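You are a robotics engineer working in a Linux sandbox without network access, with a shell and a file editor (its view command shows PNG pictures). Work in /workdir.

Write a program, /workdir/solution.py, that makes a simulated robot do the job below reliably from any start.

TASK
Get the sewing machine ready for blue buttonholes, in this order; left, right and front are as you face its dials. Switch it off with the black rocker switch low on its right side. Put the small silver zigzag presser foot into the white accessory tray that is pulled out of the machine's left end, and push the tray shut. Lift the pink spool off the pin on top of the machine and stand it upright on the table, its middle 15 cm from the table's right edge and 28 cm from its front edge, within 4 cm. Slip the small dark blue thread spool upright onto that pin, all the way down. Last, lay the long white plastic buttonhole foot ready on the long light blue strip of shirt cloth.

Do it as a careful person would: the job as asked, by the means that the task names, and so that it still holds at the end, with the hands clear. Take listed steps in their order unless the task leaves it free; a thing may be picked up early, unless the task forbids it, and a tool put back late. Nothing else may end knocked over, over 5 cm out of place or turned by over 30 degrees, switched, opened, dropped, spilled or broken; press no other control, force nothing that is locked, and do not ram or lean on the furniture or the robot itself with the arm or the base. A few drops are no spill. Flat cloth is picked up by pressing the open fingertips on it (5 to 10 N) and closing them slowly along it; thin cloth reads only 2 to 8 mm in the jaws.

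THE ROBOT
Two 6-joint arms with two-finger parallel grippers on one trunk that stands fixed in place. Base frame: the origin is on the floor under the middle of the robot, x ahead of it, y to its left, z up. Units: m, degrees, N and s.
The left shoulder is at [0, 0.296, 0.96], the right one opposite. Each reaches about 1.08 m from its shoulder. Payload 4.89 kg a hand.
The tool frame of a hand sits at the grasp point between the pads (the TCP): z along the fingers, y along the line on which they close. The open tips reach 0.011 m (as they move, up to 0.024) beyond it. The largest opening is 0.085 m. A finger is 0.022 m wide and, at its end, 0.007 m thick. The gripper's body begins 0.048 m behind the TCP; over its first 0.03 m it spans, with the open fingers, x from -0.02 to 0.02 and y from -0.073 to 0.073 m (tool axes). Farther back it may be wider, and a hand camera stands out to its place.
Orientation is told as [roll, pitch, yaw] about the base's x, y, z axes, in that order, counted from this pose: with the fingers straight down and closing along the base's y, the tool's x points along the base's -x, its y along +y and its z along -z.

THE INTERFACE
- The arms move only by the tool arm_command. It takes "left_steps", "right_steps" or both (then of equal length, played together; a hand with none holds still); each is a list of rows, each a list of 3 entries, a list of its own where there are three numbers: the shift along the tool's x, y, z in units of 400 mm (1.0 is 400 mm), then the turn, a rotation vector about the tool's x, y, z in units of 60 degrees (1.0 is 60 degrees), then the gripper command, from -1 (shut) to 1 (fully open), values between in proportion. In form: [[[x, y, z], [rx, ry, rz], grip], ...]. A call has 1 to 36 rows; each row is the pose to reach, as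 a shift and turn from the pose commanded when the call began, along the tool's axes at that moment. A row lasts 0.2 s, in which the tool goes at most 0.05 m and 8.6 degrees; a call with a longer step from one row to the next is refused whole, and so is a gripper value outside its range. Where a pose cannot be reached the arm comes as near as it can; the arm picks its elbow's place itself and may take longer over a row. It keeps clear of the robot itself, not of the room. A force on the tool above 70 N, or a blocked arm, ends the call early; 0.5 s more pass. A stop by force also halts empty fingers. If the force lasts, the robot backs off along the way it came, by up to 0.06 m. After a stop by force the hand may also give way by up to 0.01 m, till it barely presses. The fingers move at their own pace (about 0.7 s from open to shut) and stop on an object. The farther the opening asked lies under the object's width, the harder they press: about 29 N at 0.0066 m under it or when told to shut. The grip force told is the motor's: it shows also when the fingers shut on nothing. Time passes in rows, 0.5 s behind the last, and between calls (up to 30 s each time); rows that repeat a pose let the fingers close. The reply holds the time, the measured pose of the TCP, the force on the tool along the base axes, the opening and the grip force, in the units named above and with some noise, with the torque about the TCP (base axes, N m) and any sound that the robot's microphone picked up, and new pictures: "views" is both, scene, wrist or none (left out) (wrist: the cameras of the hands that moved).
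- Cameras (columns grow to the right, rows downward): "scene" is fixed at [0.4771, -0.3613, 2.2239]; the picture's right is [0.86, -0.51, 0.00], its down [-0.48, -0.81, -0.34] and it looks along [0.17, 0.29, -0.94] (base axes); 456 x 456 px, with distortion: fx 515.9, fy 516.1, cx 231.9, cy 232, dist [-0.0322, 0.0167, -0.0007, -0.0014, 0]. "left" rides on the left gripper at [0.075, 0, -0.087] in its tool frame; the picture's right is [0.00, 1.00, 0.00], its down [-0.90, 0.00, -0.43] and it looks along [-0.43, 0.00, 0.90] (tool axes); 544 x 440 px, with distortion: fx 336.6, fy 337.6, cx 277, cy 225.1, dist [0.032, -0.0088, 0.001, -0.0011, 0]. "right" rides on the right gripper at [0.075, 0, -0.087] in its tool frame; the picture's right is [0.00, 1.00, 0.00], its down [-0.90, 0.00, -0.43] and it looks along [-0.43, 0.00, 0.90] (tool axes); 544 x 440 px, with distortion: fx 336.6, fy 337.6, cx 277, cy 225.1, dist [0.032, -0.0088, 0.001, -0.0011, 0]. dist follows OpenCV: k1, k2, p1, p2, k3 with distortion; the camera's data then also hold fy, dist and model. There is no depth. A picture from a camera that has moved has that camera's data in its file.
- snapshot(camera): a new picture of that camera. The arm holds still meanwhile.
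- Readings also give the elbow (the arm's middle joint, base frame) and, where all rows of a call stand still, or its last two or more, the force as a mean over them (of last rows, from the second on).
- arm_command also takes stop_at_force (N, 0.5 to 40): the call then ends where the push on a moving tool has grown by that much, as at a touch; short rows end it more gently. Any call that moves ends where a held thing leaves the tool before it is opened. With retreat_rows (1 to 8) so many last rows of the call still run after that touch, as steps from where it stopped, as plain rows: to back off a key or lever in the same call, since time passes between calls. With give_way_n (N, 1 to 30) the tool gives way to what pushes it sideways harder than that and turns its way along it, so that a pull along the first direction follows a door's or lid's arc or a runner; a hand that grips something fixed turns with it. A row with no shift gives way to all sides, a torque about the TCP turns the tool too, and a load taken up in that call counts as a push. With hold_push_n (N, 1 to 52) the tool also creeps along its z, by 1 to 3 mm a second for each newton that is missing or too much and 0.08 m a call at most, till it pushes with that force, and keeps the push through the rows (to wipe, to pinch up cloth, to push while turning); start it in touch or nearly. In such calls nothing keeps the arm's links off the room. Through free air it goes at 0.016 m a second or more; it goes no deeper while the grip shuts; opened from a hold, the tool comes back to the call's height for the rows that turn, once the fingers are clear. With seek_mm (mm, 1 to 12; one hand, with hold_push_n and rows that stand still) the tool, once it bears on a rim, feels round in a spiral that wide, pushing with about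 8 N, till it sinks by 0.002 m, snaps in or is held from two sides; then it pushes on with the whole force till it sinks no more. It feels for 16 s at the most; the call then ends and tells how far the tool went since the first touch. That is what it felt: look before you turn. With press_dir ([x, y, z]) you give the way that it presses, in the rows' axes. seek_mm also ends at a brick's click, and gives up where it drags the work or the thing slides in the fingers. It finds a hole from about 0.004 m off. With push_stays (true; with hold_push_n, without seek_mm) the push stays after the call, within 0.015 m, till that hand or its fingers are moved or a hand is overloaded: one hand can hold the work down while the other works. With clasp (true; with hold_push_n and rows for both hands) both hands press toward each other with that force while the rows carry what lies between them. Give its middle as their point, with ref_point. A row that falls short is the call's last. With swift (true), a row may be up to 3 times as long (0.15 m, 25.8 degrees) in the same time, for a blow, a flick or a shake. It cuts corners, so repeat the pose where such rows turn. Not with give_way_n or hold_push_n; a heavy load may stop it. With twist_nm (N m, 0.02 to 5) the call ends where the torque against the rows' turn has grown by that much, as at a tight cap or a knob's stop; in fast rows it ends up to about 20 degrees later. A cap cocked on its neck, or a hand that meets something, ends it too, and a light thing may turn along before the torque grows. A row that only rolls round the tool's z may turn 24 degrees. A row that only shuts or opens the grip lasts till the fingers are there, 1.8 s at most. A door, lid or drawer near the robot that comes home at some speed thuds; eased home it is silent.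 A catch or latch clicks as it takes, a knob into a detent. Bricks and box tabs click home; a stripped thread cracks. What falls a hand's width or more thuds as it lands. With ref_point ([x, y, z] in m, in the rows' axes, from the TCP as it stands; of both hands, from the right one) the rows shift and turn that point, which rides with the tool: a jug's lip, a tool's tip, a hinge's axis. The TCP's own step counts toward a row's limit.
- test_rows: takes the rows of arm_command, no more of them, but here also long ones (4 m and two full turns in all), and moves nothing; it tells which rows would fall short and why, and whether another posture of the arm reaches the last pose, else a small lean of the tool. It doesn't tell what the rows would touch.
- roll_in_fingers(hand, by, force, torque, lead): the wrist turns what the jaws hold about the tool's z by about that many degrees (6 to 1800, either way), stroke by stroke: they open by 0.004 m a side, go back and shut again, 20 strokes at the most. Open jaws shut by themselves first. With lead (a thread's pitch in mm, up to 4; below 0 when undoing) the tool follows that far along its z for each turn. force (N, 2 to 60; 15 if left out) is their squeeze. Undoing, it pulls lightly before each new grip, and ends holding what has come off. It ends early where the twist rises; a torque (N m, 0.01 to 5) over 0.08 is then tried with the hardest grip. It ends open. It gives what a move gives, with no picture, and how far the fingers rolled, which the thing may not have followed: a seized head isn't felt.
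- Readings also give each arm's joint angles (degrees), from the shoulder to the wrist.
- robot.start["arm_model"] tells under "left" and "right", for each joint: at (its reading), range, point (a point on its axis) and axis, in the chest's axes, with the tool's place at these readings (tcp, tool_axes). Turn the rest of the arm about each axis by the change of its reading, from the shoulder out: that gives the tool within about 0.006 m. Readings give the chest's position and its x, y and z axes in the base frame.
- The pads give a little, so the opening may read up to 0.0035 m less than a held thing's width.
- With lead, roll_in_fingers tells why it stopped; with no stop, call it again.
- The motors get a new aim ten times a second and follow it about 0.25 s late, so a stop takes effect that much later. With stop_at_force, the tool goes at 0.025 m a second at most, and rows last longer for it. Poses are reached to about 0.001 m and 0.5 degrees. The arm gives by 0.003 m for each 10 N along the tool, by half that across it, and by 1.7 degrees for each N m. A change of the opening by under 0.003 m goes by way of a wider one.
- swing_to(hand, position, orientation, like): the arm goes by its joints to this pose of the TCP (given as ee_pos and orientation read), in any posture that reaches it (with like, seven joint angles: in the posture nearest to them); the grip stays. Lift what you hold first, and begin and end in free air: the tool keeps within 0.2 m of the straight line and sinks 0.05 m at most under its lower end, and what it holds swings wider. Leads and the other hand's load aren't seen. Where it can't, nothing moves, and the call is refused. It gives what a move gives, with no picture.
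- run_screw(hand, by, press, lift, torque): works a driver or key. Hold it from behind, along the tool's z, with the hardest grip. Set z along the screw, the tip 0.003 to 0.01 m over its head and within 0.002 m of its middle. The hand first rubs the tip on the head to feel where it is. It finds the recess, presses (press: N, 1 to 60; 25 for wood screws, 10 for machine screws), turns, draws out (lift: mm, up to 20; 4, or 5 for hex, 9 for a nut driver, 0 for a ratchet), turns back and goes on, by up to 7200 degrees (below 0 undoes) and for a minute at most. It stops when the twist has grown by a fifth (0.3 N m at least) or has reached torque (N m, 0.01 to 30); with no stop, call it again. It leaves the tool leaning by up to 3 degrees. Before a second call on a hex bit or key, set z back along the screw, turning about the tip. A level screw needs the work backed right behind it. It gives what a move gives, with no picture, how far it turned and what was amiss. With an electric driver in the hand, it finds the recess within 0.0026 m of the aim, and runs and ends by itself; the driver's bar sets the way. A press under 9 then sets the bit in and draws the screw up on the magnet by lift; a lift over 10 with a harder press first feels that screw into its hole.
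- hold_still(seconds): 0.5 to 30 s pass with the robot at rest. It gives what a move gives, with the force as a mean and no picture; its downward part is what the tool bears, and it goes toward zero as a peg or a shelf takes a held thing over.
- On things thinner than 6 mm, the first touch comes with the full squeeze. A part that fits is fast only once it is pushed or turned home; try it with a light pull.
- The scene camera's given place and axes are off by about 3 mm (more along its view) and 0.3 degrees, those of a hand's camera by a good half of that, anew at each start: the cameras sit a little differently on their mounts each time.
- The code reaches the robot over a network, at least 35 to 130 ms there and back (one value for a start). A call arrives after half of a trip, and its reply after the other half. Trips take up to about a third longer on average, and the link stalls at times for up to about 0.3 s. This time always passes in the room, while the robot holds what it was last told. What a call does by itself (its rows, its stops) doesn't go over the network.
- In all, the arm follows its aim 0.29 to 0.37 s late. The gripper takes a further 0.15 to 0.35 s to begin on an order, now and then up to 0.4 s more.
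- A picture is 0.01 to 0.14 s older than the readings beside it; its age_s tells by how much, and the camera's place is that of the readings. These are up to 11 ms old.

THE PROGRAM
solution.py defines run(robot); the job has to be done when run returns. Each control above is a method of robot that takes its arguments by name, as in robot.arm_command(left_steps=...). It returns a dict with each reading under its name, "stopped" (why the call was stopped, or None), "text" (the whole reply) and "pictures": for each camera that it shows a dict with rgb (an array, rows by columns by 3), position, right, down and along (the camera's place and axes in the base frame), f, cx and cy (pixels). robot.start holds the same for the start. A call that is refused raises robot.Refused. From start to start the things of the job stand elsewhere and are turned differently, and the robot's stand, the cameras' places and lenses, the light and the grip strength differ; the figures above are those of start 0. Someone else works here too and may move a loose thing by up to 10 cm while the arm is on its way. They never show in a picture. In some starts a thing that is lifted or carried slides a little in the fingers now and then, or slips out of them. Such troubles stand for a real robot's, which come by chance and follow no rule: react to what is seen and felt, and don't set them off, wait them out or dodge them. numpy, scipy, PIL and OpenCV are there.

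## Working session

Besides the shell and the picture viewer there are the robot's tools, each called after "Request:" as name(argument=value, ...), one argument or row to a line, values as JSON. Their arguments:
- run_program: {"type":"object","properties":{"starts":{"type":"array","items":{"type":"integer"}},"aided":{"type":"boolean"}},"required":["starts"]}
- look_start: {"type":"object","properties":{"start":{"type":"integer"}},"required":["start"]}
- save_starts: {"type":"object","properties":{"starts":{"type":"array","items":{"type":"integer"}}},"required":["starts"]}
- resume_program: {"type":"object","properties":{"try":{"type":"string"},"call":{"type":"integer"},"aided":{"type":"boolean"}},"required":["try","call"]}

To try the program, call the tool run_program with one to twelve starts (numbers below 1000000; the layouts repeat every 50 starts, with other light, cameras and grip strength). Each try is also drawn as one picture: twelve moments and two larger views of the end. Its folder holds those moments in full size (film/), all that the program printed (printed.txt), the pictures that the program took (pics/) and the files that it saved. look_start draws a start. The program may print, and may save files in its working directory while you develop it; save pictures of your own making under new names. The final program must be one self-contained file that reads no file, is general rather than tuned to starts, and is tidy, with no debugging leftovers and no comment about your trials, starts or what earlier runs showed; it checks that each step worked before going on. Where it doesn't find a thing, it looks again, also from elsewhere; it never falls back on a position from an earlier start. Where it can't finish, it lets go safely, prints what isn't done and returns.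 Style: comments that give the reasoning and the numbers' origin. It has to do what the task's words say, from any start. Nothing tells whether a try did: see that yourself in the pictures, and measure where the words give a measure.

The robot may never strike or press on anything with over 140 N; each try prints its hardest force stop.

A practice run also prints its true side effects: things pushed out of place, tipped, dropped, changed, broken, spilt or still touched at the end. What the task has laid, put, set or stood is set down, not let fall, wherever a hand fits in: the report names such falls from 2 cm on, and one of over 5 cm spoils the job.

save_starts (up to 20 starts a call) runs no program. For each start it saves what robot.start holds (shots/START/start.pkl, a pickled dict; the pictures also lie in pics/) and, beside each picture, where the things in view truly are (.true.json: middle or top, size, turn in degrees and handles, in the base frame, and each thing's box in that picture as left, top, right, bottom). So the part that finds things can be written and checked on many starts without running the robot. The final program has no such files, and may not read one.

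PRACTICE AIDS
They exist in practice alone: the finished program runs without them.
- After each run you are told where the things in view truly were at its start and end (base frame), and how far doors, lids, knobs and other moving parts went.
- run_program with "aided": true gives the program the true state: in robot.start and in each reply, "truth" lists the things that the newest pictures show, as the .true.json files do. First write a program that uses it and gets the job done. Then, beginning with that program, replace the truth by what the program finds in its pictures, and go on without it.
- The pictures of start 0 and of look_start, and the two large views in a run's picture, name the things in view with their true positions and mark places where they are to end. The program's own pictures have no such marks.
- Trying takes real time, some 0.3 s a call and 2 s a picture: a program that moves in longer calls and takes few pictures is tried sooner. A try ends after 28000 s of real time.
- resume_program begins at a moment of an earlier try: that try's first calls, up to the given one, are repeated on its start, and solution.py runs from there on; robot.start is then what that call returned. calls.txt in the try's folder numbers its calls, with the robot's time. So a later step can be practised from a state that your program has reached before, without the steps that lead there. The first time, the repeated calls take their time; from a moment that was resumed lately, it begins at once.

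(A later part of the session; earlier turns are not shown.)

Request:
run_program(
  starts=[1,2,3,5,6,7],
  aided=true,
)

```text
start 1: the program ran to its end; ended at 213 s after 105 calls; force stops 0; side effects: zigzag foot was dropped, not set down; zigzag presser foot was let fall 10 cm into its place; picture: runs/030_start1/film.png
truly, at the start (base frame, m): power switch middle [0.824, -0.099, 0.818], turned to 12.0 degrees (shut -12.0, open 12.0); zigzag presser foot middle [0.532, 0.269, 0.763], turned 59.0 degrees; accessory tray top [0.829, 0.262, 0.782], turned -90.0 degrees; accessory tray middle [0.821, 0.304, 0.812], slid to 0.1 (shut 0.0, open 0.1); thread spool middle [0.87, -0.026, 1.081], turned -59.0 degrees; table right end top [0.685, 0.09, 0.76], turned -90.0 degrees; thread spool middle [0.632, -0.003, 0.787], turned -144.0 degrees; spool pin top [0.87, -0.026, 1.054], turned -90.0 degrees; white buttonhole foot middle [0.62, 0.245, 0.764], turned 133.0 degrees; shirt placket strip middle [0.432, 0.115, 0.761]
truly, at the end (base frame, m): power switch middle [0.824, -0.099, 0.818], turned to -12.0 degrees (shut -12.0, open 12.0); zigzag presser foot middle [0.771, 0.293, 0.763], turned 91.0 degrees; accessory tray top [0.829, 0.262, 0.782], turned -90.0 degrees; accessory tray middle [0.821, 0.304, 0.812], slid to 0.1 (shut 0.0, open 0.1); thread spool middle [0.87, -0.026, 1.081], turned -59.0 degrees; table right end top [0.685, 0.09, 0.76], turned -90.0 degrees; thread spool middle [0.632, -0.003, 0.787], turned -144.0 degrees; spool pin top [0.87, -0.026, 1.054], turned -90.0 degrees; white buttonhole foot middle [0.62, 0.245, 0.764], turned 133.0 degrees; shirt placket strip middle [0.432, 0.115, 0.761]
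truly, parts that move: power switch turns from -12 (shut) to 12 (open) degrees: 12 at the start, -12 to 12 on the way, -12 at the end; accessory tray slides from 0 (shut) to 100 (open) mm: 100 at the start, 100 to 100 on the way, 100 at the end; winder spindle turns from 0 (shut) to 360 (open) degrees: -0 at the start, -0 to -0 on the way, -0 at the end; bobbin winder slides from 0 (shut) to 10 (open) mm: 0 at the start, 0 to 0 on the way, 0 at the end; stitch dial turns from -100 (shut) to 100 (open) degrees: -60 at the start, -60 to -60 on the way, -60 at the end; thread tension dial turns from -50 (shut) to 50 (open) degrees: -0 at the start, -0 to -0 on the way, 0 at the end; hand wheel turns from 0 (shut) to 360 (open) degrees: 0 at the start, 0 to 0 on the way, 0 at the end; stitch length dial turns from -90 (shut) to 90 (open) degrees: 45 at the start, 45 to 45 on the way, 45 at the end
DROP zigzag foot 6 of 10
Trouble: the zigzag foot slipped out of the fingers.
Trouble: there is no room to take the zigzag foot.
Trouble: there is no room to take the zigzag foot.
Trouble: there is no room to take the zigzag foot.
Trouble: there is no room to take the zigzag foot.
Trouble: there is no room to take the zigzag foot.
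Stopped: there is no room to take the zigzag foot. Not done: putting the zigzag foot into the tray; shutting the tray; standing the pink spool on the table; slipping the blue spool onto the pin; layin

start 2: the program ran to its end; ended at 1198 s after 580 calls; force stops 0; side effects: spool blue tipped; spool blue on the floor; spool blue was dropped, not set down; spool pink was dropped, not set down; thread spool was let fall 13 cm into its place; thread spool was let fall 93 cm into its place; picture: runs/030_start2/film.png
truly, at the start (base frame, m): power switch middle [0.774, -0.049, 0.818], turned to 12.0 degrees (shut -12.0, open 12.0); zigzag presser foot middle [0.495, 0.269, 0.763], turned 3.0 degrees; accessory tray top [0.779, 0.312, 0.782], turned -90.0 degrees; accessory tray middle [0.771, 0.354, 0.812], slid to 0.1 (shut 0.0, open 0.1); thread spool middle [0.82, 0.024, 1.081], turned -59.0 degrees; table right end top [0.635, 0.14, 0.76], turned -90.0 degrees; thread spool middle [0.505, 0.044, 0.787], turned -83.0 degrees; spool pin top [0.82, 0.024, 1.054], turned -90.0 degrees; white buttonhole foot middle [0.621, 0.221, 0.764], turned 106.0 degrees; shirt placket strip middle [0.382, 0.165, 0.761]; thread tension dial middle [0.734, 0.163, 1.008], turned to -0.0 degrees (shut -50.0, open 50.0); reverse key middle [0.737, 0.225, 0.972], slid to -0.0 (shut 0.0, open 0.003); start and stop key middle [0.737, 0.225, 0.946], slid to -0.0 (shut 0.0, open 0.003); stitch dial middle [0.731, 0.004, 1.0], turned to -60.0 degrees (shut -100.0, open 100.0); winder spindle middle [0.776, -0.006, 1.06], turned to -0.0 degrees (shut 0.0, open 360.0); bobbin winder middle [0.776, 0.001, 1.056], slid to 0.0 (shut 0.0, open 0.01)
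truly, at the end (base frame, m): power switch middle [0.774, -0.049, 0.818], turned to -12.0 degrees (shut -12.0, open 12.0); accessory tray middle [0.771, 0.254, 0.812], slid to 0.0 (shut 0.0, open 0.1); thread spool middle [0.585, 0.103, 0.787], turned 55.0 degrees; table right end top [0.635, 0.14, 0.76], turned -90.0 degrees; thread spool middle [0.65, -0.632, 0.015], turned -169.0 degrees; spool pin top [0.82, 0.024, 1.054], turned -90.0 degrees; white buttonhole foot middle [0.621, 0.221, 0.764], turned 106.0 degrees; shirt placket strip middle [0.382, 0.165, 0.761]
truly, parts that move: power switch turns from -12 (shut) to 12 (open) degrees: 12 at the start, -12 to 12 on the way, -12 at the end; accessory tray slides from 0 (shut) to 100 (open) mm: 100 at the start, -0 to 100 on the way, 0 at the end; thread tension dial turns from -50 (shut) to 50 (open) degrees: -0 at the start, -0 to -0 on the way, -0 at the end; reverse key slides from 0 (shut) to 3 (open) mm: -0 at the start, -0 to -0 on the way, -0 at the end; start and stop key slides from 0 (shut) to 3 (open) mm: -0 at the start, -0 to -0 on the way, -0 at the end; stitch dial turns from -100 (shut) to 100 (open) degrees: -60 at the start, -60 to -60 on the way, -60 at the end; winder spindle turns from 0 (shut) to 360 (open) degrees: -0 at the start, -0 to -0 on the way, -0 at the end; bobbin winder slides from 0 (shut) to 10 (open) mm: 0 at the start, 0 to 0 on the way, 0 at the end
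DROP zigzag foot 12 of 18
Trouble: the zigzag foot slipped out of the fingers.
DROP pink spool 13 of 16
Trouble: the pink spool slipped out of the fingers.
Trouble: the pink spool slipped out of the fingers.
Trouble: the blue spool slipped out of the fingers.
DROP blue spool 5 of 19
Trouble: the blue spool slipped out of the fingers.
Trouble: the blue spool is nowhere to be seen on the table.
Trouble: the blue spool is nowhere to be seen on the table.
Trouble: the blue spool is nowhere to be seen on the table.
Trouble: the blue spool is nowhere to be seen on the table.
Stopped: the blue spool is nowhere to be seen on the table. Not done: slipping the blue spool onto the pin; laying the buttonhole foot on the strip; seeing that the pink spool still stands on its plac

start 3: the program ran to its end; ended at 1455 s after 627 calls; force stops 0; side effects: spool blue tipped; spool blue on the floor; spool blue was dropped, not set down; spool pink was dropped, not set down; thread spool was let fall 14 cm into its place; picture: runs/030_start3/film.png
truly, at the start (base frame, m): power switch middle [0.874, 0.051, 0.818], turned to 12.0 degrees (shut -12.0, open 12.0); zigzag presser foot middle [0.611, 0.359, 0.763], turned 163.0 degrees; accessory tray top [0.879, 0.412, 0.782], turned -90.0 degrees; accessory tray middle [0.871, 0.454, 0.812], slid to 0.1 (shut 0.0, open 0.1); thread spool middle [0.92, 0.124, 1.081], turned -59.0 degrees; table right end top [0.735, 0.24, 0.76], turned -90.0 degrees; thread spool middle [0.602, 0.184, 0.787], turned 48.0 degrees; white buttonhole foot middle [0.692, 0.305, 0.764], turned 14.0 degrees; shirt placket strip middle [0.482, 0.265, 0.761]
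truly, at the end (base frame, m): power switch middle [0.874, 0.051, 0.818], turned to -12.0 degrees (shut -12.0, open 12.0); accessory tray middle [0.871, 0.354, 0.812], slid to 0.0 (shut 0.0, open 0.1); thread spool middle [0.684, 0.192, 0.787], turned -16.0 degrees; table right end top [0.735, 0.24, 0.76], turned -90.0 degrees; thread spool middle [0.504, -0.148, 0.015], turned -55.0 degrees; spool pin top [0.92, 0.124, 1.054], turned -90.0 degrees; white buttonhole foot middle [0.692, 0.305, 0.764], turned 14.0 degrees; shirt placket strip middle [0.482, 0.265, 0.761]
truly, parts that move: power switch turns from -12 (shut) to 12 (open) degrees: 12 at the start, -12 to 12 on the way, -12 at the end; accessory tray slides from 0 (shut) to 100 (open) mm: 100 at the start, -0 to 100 on the way, 0 at the end; winder spindle turns from 0 (shut) to 360 (open) degrees: -0 at the start, -4.5 to -0 on the way, -4.5 at the end; bobbin winder slides from 0 (shut) to 10 (open) mm: 0 at the start, 0 to 0 on the way, 0 at the end; stitch dial turns from -100 (shut) to 100 (open) degrees: -60 at the start, -60 to -60 on the way, -60 at the end; thread tension dial turns from -50 (shut) to 50 (open) degrees: -0 at the start, -0 to -0 on the way, 0 at the end; hand wheel turns from 0 (shut) to 360 (open) degrees: 0 at the start, 0 to 0 on the way, -0 at the end; stitch length dial turns from -90 (shut) to 90 (open) degrees: 45 at the start, 45 to 45 on the way, 45 at the end
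Trouble: the fingers missed the zigzag foot.
DROP zigzag foot 11 of 19
Trouble: the zigzag foot slipped out of the fingers.
DROP pink spool 14 of 18
Trouble: the pink spool slipped out of the fingers.
DROP blue spool 14 of 19
Trouble: the blue spool slipped out of the fingers.
Trouble: the blue spool is nowhere to be seen on the table.
Trouble: the blue spool is nowhere to be seen on the table.
Trouble: the blue spool is nowhere to be seen on the table.
Trouble: the blue spool is nowhere to be seen on the table.
Trouble: the blue spool is nowhere to be seen on the table.
Stopped: the blue spool is nowhere to be seen on the table. Not done: slipping the blue spool onto the pin; laying the buttonhole foot on the strip; seeing that the pink spool still stands on its plac

start 5: the program ran to its end; ended at 263 s after 145 calls; force stops 0; side effects: zigzag foot was dropped, not set down; zigzag presser foot was let fall 11 cm into its place; picture: runs/030_start5/film.png
truly, at the start (base frame, m): power switch middle [0.774, -0.049, 0.818], turned to 12.0 degrees (shut -12.0, open 12.0); zigzag presser foot middle [0.646, 0.333, 0.763], turned 159.0 degrees; accessory tray top [0.779, 0.312, 0.782], turned -90.0 degrees; accessory tray middle [0.771, 0.354, 0.812], slid to 0.1 (shut 0.0, open 0.1); thread spool middle [0.82, 0.024, 1.081], turned -59.0 degrees; table right end top [0.635, 0.14, 0.76], turned -90.0 degrees; thread spool middle [0.515, 0.063, 0.787], turned 41.0 degrees; spool pin top [0.82, 0.024, 1.054], turned -90.0 degrees; white buttonhole foot middle [0.563, 0.222, 0.764], turned 97.0 degrees; shirt placket strip middle [0.382, 0.165, 0.761]
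truly, at the end (base frame, m): power switch middle [0.774, -0.049, 0.818], turned to -12.0 degrees (shut -12.0, open 12.0); zigzag presser foot middle [0.872, 0.31, 0.763], turned -108.0 degrees; accessory tray top [0.779, 0.312, 0.782], turned -90.0 degrees; accessory tray middle [0.771, 0.354, 0.812], slid to 0.1 (shut 0.0, open 0.1); thread spool middle [0.82, 0.024, 1.081], turned -59.0 degrees; table right end top [0.635, 0.14, 0.76], turned -90.0 degrees; thread spool middle [0.515, 0.063, 0.787], turned 41.0 degrees; spool pin top [0.82, 0.024, 1.054], turned -90.0 degrees; white buttonhole foot middle [0.563, 0.222, 0.764], turned 97.0 degrees; shirt placket strip middle [0.382, 0.165, 0.761]
truly, parts that move: power switch turns from -12 (shut) to 12 (open) degrees: 12 at the start, -12 to 12 on the way, -12 at the end; accessory tray slides from 0 (shut) to 100 (open) mm: 100 at the start, 100 to 100 on the way, 100 at the end; thread tension dial turns from -50 (shut) to 50 (open) degrees: -0 at the start, -0 to -0 on the way, -0 at the end; reverse key slides from 0 (shut) to 3 (open) mm: -0 at the start, -0 to -0 on the way, -0 at the end; start and stop key slides from 0 (shut) to 3 (open) mm: -0 at the start, -0 to -0 on the way, -0 at the end; winder spindle turns from 0 (shut) to 360 (open) degrees: -0 at the start, -0 to -0 on the way, -0 at the end; bobbin winder slides from 0 (shut) to 10 (open) mm: 0 at the start, 0 to 0 on the way, 0 at the end; stitch dial turns from -100 (shut) to 100 (open) degrees: -60 at the start, -60 to -60 on the way, -60 at the end
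DROP zigzag foot 11 of 14
Trouble: the zigzag foot slipped out of the fingers.
Trouble: there is no room to take the zigzag foot.
Trouble: there is no room to take the zigzag foot.
Trouble: there is no room to take the zigzag foot.
Trouble: there is no room to take the zigzag foot.
Trouble: there is no room to take the zigzag foot.
Stopped: there is no room to take the zigzag foot. Not done: putting the zigzag foot into the tray; shutting the tray; standing the pink spool on the table; slipping the blue spool onto the pin; layin

start 6: the program ran to its end; ended at 1106 s after 539 calls; force stops 0; side effects: spool blue tipped; spool blue on the floor; spool blue was dropped, not set down; picture: runs/030_start6/film.png
truly, at the start (base frame, m): power switch middle [0.724, -0.099, 0.818], turned to 12.0 degrees (shut -12.0, open 12.0); zigzag presser foot middle [0.48, 0.175, 0.763], turned 61.0 degrees; accessory tray top [0.729, 0.262, 0.782], turned -90.0 degrees; accessory tray middle [0.721, 0.304, 0.812], slid to 0.1 (shut 0.0, open 0.1); thread spool middle [0.77, -0.026, 1.081], turned -59.0 degrees; table right end top [0.585, 0.09, 0.76], turned -90.0 degrees; thread spool middle [0.444, 0.013, 0.787], turned 25.0 degrees; spool pin top [0.77, -0.026, 1.054], turned -90.0 degrees; white buttonhole foot middle [0.51, 0.114, 0.764], turned 106.0 degrees; shirt placket strip middle [0.332, 0.115, 0.761]; thread tension dial middle [0.684, 0.113, 1.008], turned to -0.0 degrees (shut -50.0, open 50.0); winder spindle middle [0.726, -0.056, 1.06], turned to -0.0 degrees (shut 0.0, open 360.0); bobbin winder middle [0.726, -0.049, 1.056], slid to 0.0 (shut 0.0, open 0.01); stitch dial middle [0.681, -0.046, 1.0], turned to -60.0 degrees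 (shut -100.0, open 100.0); reverse key middle [0.687, 0.175, 0.972], slid to -0.0 (shut 0.0, open 0.003); start and stop key middle [0.687, 0.175, 0.946], slid to -0.0 (shut 0.0, open 0.003)
truly, at the end (base frame, m): accessory tray middle [0.721, 0.204, 0.812], slid to 0.0 (shut 0.0, open 0.1); thread spool middle [0.541, 0.046, 0.787], turned -23.0 degrees; table right end top [0.585, 0.09, 0.76], turned -90.0 degrees; thread spool middle [0.689, -0.013, 0.015], turned 103.0 degrees; spool pin top [0.77, -0.026, 1.054], turned -90.0 degrees; white buttonhole foot middle [0.51, 0.114, 0.764], turned 106.0 degrees; shirt placket strip middle [0.332, 0.115, 0.761]; reverse key middle [0.687, 0.175, 0.972], slid to -0.0 (shut 0.0, open 0.003); start and stop key middle [0.687, 0.175, 0.946], slid to -0.0 (shut 0.0, open 0.003); thread tension dial middle [0.684, 0.113, 1.008], turned to 0.0 degrees (shut -50.0, open 50.0)
truly, parts that move: power switch turns from -12 (shut) to 12 (open) degrees: 12 at the start, -12 to 12 on the way, -12 at the end; accessory tray slides from 0 (shut) to 100 (open) mm: 100 at the start, -0 to 100 on the way, 0 at the end; thread tension dial turns from -50 (shut) to 50 (open) degrees: -0 at the start, -0 to -0 on the way, 0 at the end; winder spindle turns from 0 (shut) to 360 (open) degrees: -0 at the start, -0 to -0 on the way, -0 at the end; bobbin winder slides from 0 (shut) to 10 (open) mm: 0 at the start, 0 to 0 on the way, 0 at the end; stitch dial turns from -100 (shut) to 100 (open) degrees: -60 at the start, -60 to -60 on the way, -60 at the end; reverse key slides from 0 (shut) to 3 (open) mm: -0 at the start, -0 to -0 on the way, -0 at the end; start and stop key slides from 0 (shut) to 3 (open) mm: -0 at the start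, -0 to -0 on the way, -0 at the end
DROP zigzag foot 0 of 10
Trouble: the zigzag foot slipped out of the fingers.
DROP pink spool 6 of 16
Trouble: the pink spool slipped out of the fingers.
DROP blue spool 11 of 18
Trouble: the blue spool slipped out of the fingers.
Trouble: the blue spool is nowhere to be seen on the table.
Trouble: the blue spool is nowhere to be seen on the table.
Trouble: the blue spool is nowhere to be seen on the table.
Trouble: the blue spool is nowhere to be seen on the table.
Trouble: the blue spool is nowhere to be seen on the table.
Stopped: the blue spool is nowhere to be seen on the table. Not done: slipping the blue spool onto the pin; laying the buttonhole foot on the strip; seeing that the pink spool still stands on its plac

start 7: the program ran to its end; ended at 1200 s after 553 calls; force stops 0; side effects: spool blue tipped; spool blue on the floor; spool blue was dropped, not set down; spool pink was dropped, not set down; thread spool was let fall 8 cm into its place; picture: runs/030_start7/film.png
truly, at the start (base frame, m): power switch middle [0.824, -0.099, 0.818], turned to 12.0 degrees (shut -12.0, open 12.0); zigzag presser foot middle [0.656, 0.227, 0.763], turned 4.0 degrees; accessory tray top [0.829, 0.262, 0.782], turned -90.0 degrees; accessory tray middle [0.821, 0.304, 0.812], slid to 0.1 (shut 0.0, open 0.1); thread spool middle [0.87, -0.026, 1.081], turned -59.0 degrees; table right end top [0.685, 0.09, 0.76], turned -90.0 degrees; thread spool middle [0.663, -0.01, 0.787], turned -163.0 degrees; white buttonhole foot middle [0.634, 0.146, 0.764], turned -139.0 degrees; shirt placket strip middle [0.432, 0.115, 0.761]
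truly, at the end (base frame, m): accessory tray middle [0.821, 0.204, 0.812], slid to 0.0 (shut 0.0, open 0.1); thread spool middle [0.638, 0.061, 0.787], turned 24.0 degrees; table right end top [0.685, 0.09, 0.76], turned -90.0 degrees; thread spool middle [0.48, -0.66, 0.015], turned 154.0 degrees; spool pin top [0.87, -0.026, 1.054], turned -90.0 degrees; white buttonhole foot middle [0.634, 0.15, 0.764], turned -136.0 degrees; shirt placket strip middle [0.432, 0.115, 0.761]
truly, parts that move: power switch turns from -12 (shut) to 12 (open) degrees: 12 at the start, -12 to 12 on the way, -12 at the end; accessory tray slides from 0 (shut) to 100 (open) mm: 100 at the start, -0 to 100 on the way, 0 at the end; winder spindle turns from 0 (shut) to 360 (open) degrees: -0 at the start, -0 to -0 on the way, -0 at the end; bobbin winder slides from 0 (shut) to 10 (open) mm: 0 at the start, 0 to 0 on the way, 0 at the end; stitch dial turns from -100 (shut) to 100 (open) degrees: -60 at the start, -60 to -60 on the way, -60 at the end; thread tension dial turns from -50 (shut) to 50 (open) degrees: -0 at the start, -0 to -0 on the way, -0 at the end; hand wheel turns from 0 (shut) to 360 (open) degrees: 0 at the start, 0 to 0 on the way, 0 at the end; stitch length dial turns from -90 (shut) to 90 (open) degrees: 45 at the start, 45 to 45 on the way, 45 at the end
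DROP zigzag foot 10 of 18
Trouble: the zigzag foot slipped out of the fingers.
DROP pink spool 13 of 15
Trouble: the pink spool slipped out of the fingers.
DROP blue spool 10 of 20
Trouble: the blue spool slipped out of the fingers.
Trouble: the blue spool is nowhere to be seen on the table.
Trouble: the blue spool is nowhere to be seen on the table.
Trouble: the blue spool is nowhere to be seen on the table.
Trouble: the blue spool is nowhere to be seen on the table.
Trouble: the blue spool is nowhere to be seen on the table.
Stopped: the blue spool is nowhere to be seen on the table. Not done: slipping the blue spool onto the pin; laying the buttonhole foot on the strip; seeing that the pink spool still stands on its plac
```

```bash
cd /workdir; for s in 1 2 3 5 6 7; do echo == $s; grep "DROP\|LANDED" runs/030_start$s/spy.txt | sed "s/('thread', \[0.1[^)]*)[, ]*//g" | cut -c1-220; done; sed 's/  */ /g' runs/030_start3/spy.txt | grep -v "snapshot\|MOVED" | grep -A36 "DROP pink" | cut -c1-150
```

```text
== 1
DROP zigzag foot 6 of 10
   LANDED [('zigzag', [-0.098, 0.318, 0.763], 0), ('thread', [-0.0, -0.001, 1.081], 0), ('thread', [-0.238, 0.023, 0.787], 0)]
== 2
DROP zigzag foot 12 of 18
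   LANDED [('zigzag', [-0.12, 0.301, 0.763], 0), ('thread', [0.0, -0.001, 1.081], 0), ('thread', [-0.315, 0.021, 0.787], 0)]
DROP pink spool 13 of 16
   LANDED [('thread', [-0.267, 0.118, 0.775], 90), ('thread', [-0.315, 0.021, 0.787], 0)]
DROP blue spool 5 of 19
   LANDED [('thread', [-0.234, 0.079, 0.787], 0), ('thread', [-0.172, -0.656, 0.015], 90)]
== 3
DROP zigzag foot 11 of 19
   LANDED [('zigzag', [-0.178, 0.391, 0.763], 0), ('thread', [0.0, -0.0, 1.081], 0), ('thread', [-0.318, 0.061, 0.787], 0)]
DROP pink spool 14 of 18
   LANDED [('thread', [-0.339, 0.229, 0.775], 90), ('thread', [-0.318, 0.061, 0.787], 0)]
DROP blue spool 14 of 19
   LANDED [('thread', [-0.236, 0.068, 0.787], 0), ('thread', [-0.417, -0.271, 0.015], 90)]
== 5
DROP zigzag foot 11 of 14
   LANDED [('zigzag', [0.052, 0.285, 0.763], 0), ('thread', [-0.001, -0.001, 1.081], 0), ('thread', [-0.305, 0.039, 0.787], 0)]
== 6
DROP zigzag foot 0 of 10
   LANDED [('zigzag', [-0.278, 0.208, 0.763], 0), ('thread', [-0.0, 0.0, 1.081], 0), ('thread', [-0.326, 0.04, 0.787], 0)]
DROP pink spool 6 of 16
   LANDED [('thread', [-0.201, 0.119, 0.775], 90), ('thread', [-0.326, 0.04, 0.787], 0)]
DROP blue spool 11 of 18
   LANDED [('thread', [-0.229, 0.073, 0.787], 0), ('thread', [-0.082, 0.019, 0.015], 90)]
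== 7
DROP zigzag foot 10 of 18
   LANDED [('zigzag', [-0.133, 0.297, 0.763], 0), ('thread', [0.001, -0.001, 1.081], 0), ('thread', [-0.206, 0.016, 0.787], 0)]
DROP pink spool 13 of 15
   LANDED [('thread', [-0.209, 0.175, 0.78], 102), ('thread', [-0.206, 0.016, 0.787], 0)]
DROP blue spool 10 of 20
   LANDED [('thread', [-0.231, 0.087, 0.787], 0), ('thread', [-0.39, -0.634, 0.015], 90)]
DROP pink spool 14 of 18
 127 268.5 r 18 [0.6883, 0.1847, 0.873] [-0.5, 52.3, -70.7] F [-0.4, 0.3, -0.3] w 0.0359 heard: thud stand_spool
 128 270.1 r 1 [0.6884, 0.1846, 0.8729] [-0.5, 52.2, -70.3] F [-0.8, -0.3, 0.2] w 0.0 stand_spool
 LANDED [('thread', [-0.339, 0.229, 0.775], 90), ('thread', [-0.318, 0.061, 0.787], 0)]
Trouble: the pink spool slipped out of the fingers.
 130 272.6 r 1 [0.6884, 0.1846, 0.873] [-0.5, 52.2, -70.3] F [0.1, 0.2, -0.6] w 0.0847 spool_on_pin
 132 278.1 r 18 [0.8964, 0.0997, 1.1758] [-0.1, 51.9, -130.3] F [-1.4, -0.5, 0.1] w 0.0847 spool_on_pin
 133 279.2 r 2 [0.8976, 0.099, 1.1757] [0.0, 52.0, -130.3] F [1.2, -0.1, -0.6] w 0.0847 spool_on_pin
 135 280.7 r 2 [0.8816, 0.0812, 1.1933] [0.0, 52.1, -130.3] F [-0.2, -0.2, 0.5] w 0.0847 spool_on_pin
 138 287.9 r 22 [0.8344, 0.1454, 1.1678] [18.5, -41.6, 1.8] F [0.9, 0.4, 0.9] w 0.0847 take_off_machine
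 139 292.8 r 21 [0.7667, 0.1893, 1.1751] [-34.8, 35.2, 134.6] F [-0.2, -0.7, -0.1] w 0.0847 take_off_machine
 140 294.7 r 6 [0.7458, 0.1986, 1.1809] [-0.2, 50.1, 179.8] F [0.5, -0.4, -1.4] w 0.0847 take_off_machine
 143 297.8 r 5 [0.7501, 0.1618, 1.1816] [0.3, 50.0, -164.7] F [-0.1, 0.7, 0.4] w 0.0847 take_off_machine
 146 303.8 r 11 [0.5559, 0.1839, 0.9132] [0.1, 40.2, -179.9] F [0.0, -0.2, 0.2] w 0.0847 find
 = note blue [0.603 0.184] err [1.2 0.1] | butt [0.695 0.306] err [3.4 0.7] -1 | clot -? | pink [0.597 0.329] err [ 1.7 -0.7] LYING 124 (tilt 90) 1.3s
 149 311.3 r 22 [0.5163, -0.3635, 1.1858] [-7.6, -0.3, 34.8] F [0.9, 0.5, 0.6] w 0.0847 label_up
 150 313.3 r 6 [0.4191, -0.4086, 1.219] [0.2, 0.0, -0.1] F [-0.9, 0.0, 0.7] w 0.0847 label_up
 152 317.9 l 13 [0.5524, 0.3975, 0.8587] [0.1, -20.2, -60.2] F [0.6, 0.4, 1.3] w 0.0853 label_up
 = label_contrast 0.033208378 0.1s
 155 325.9 l 23 [0.5974, 0.3366, 0.8798] [18.3, -10.3, 79.3] F [-0.1, 0.1, -0.6] w 0.0853 grip_from_above
 156 328.5 l 9 [0.6136, 0.3029, 0.8557] [0.0, -32.0, 123.7] F [-0.3, 0.1, -1.0] w 0.0853 grip_from_above
 158 330.2 l 1 [0.6136, 0.303, 0.8557] [0.0, -31.9, 123.7] F [1.0, 0.5, 0.7] w 0.0462 grip_from_above
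 159 331.4 l 2 [0.6042, 0.3169, 0.8264] [0.1, -32.0, 123.7] F [0.8, 0.3, 0.8] w 0.0462 grip_from_above
 160 334.5 l 12 stop=2.5 [0.5911, 0.3379, 0.7882] [0.1, -32.0, 123.7] F [-0.3, -0.1, -1.3] w 0.0462 grip_from_above
 161 336.1 l 1 [0.5911, 0.3378, 0.7883] [0.0, -32.0, 123.7] F [0.8, -0.2, -0.1] w 0.028 shut_on_spool
 162 337.6 l 4 [0.5905, 0.3377, 0.8576] [0.1, -32.0, 123.7] F [0.2, 0.1, -0.4] w 0.028 stand_up
 164 344.9 l 20 [0.6842, 0.1993, 0.8712] [-0.1, 57.9, 89.6] F [0.7, -0.4, 0.0] w 0.028 stand_spool
 = fit_held_spool P[0.6849, 0.1845, 0.8248] yaw -90.3 lean [-0.0, -0.1] 0.7s
 166 347.1 l 3 [0.6842, 0.2057, 0.818] [0.0, 57.9, 89.7] F [0.8, -0.4, 0.2] w 0.028 stand_spool
 167 350.0 l 19 stop=2.5 [0.6851, 0.2057, 0.805] [0.0, 57.9, 89.7] F [0.1, 0.6, 0.3] w 0.028 TOUCH stand_spool
 168 351.4 l 1 [0.6843, 0.2055, 0.805] [0.0, 57.9, 89.7] F [-0.1, 0.0, 0.2] w 0.0459 stand_spool
 169 353.1 l 5 [0.6849, 0.232, 0.8797] [-0.1, 57.8, 89.7] F [0.3, -0.7, -0.4] w 0.0459 stand_spool
 170 354.6 l 1 [0.6847, 0.2319, 0.88] [-0.1, 57.9, 89.7] F [0.6, -0.1, -0.2] w 0.0852 stand_spool
 = note blue -? | butt -? | clot -? | pink [0.685 0.191] err [ 0.5 -1. ] 1.8s
 173 363.0 l 18 [0.4184, 0.4102, 1.2178] [-0.3, -0.3, 0.0] F [0.6, -0.3, -0.8] w 0.0852 pin_grip
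 175 369.6 r 24 [0.9003, 0.0997, 1.1733] [-0.6, 52.0, -130.7] F [-0.9, 0.0, -0.5] w 0.0847 spool_on_pin
 176 370.7 r 2 [0.9, 0.0993, 1.1743] [-0.6, 52.0, -130.7] F [0.2, 0.6, -0.1] w 0.0847 spool_on_pin
```

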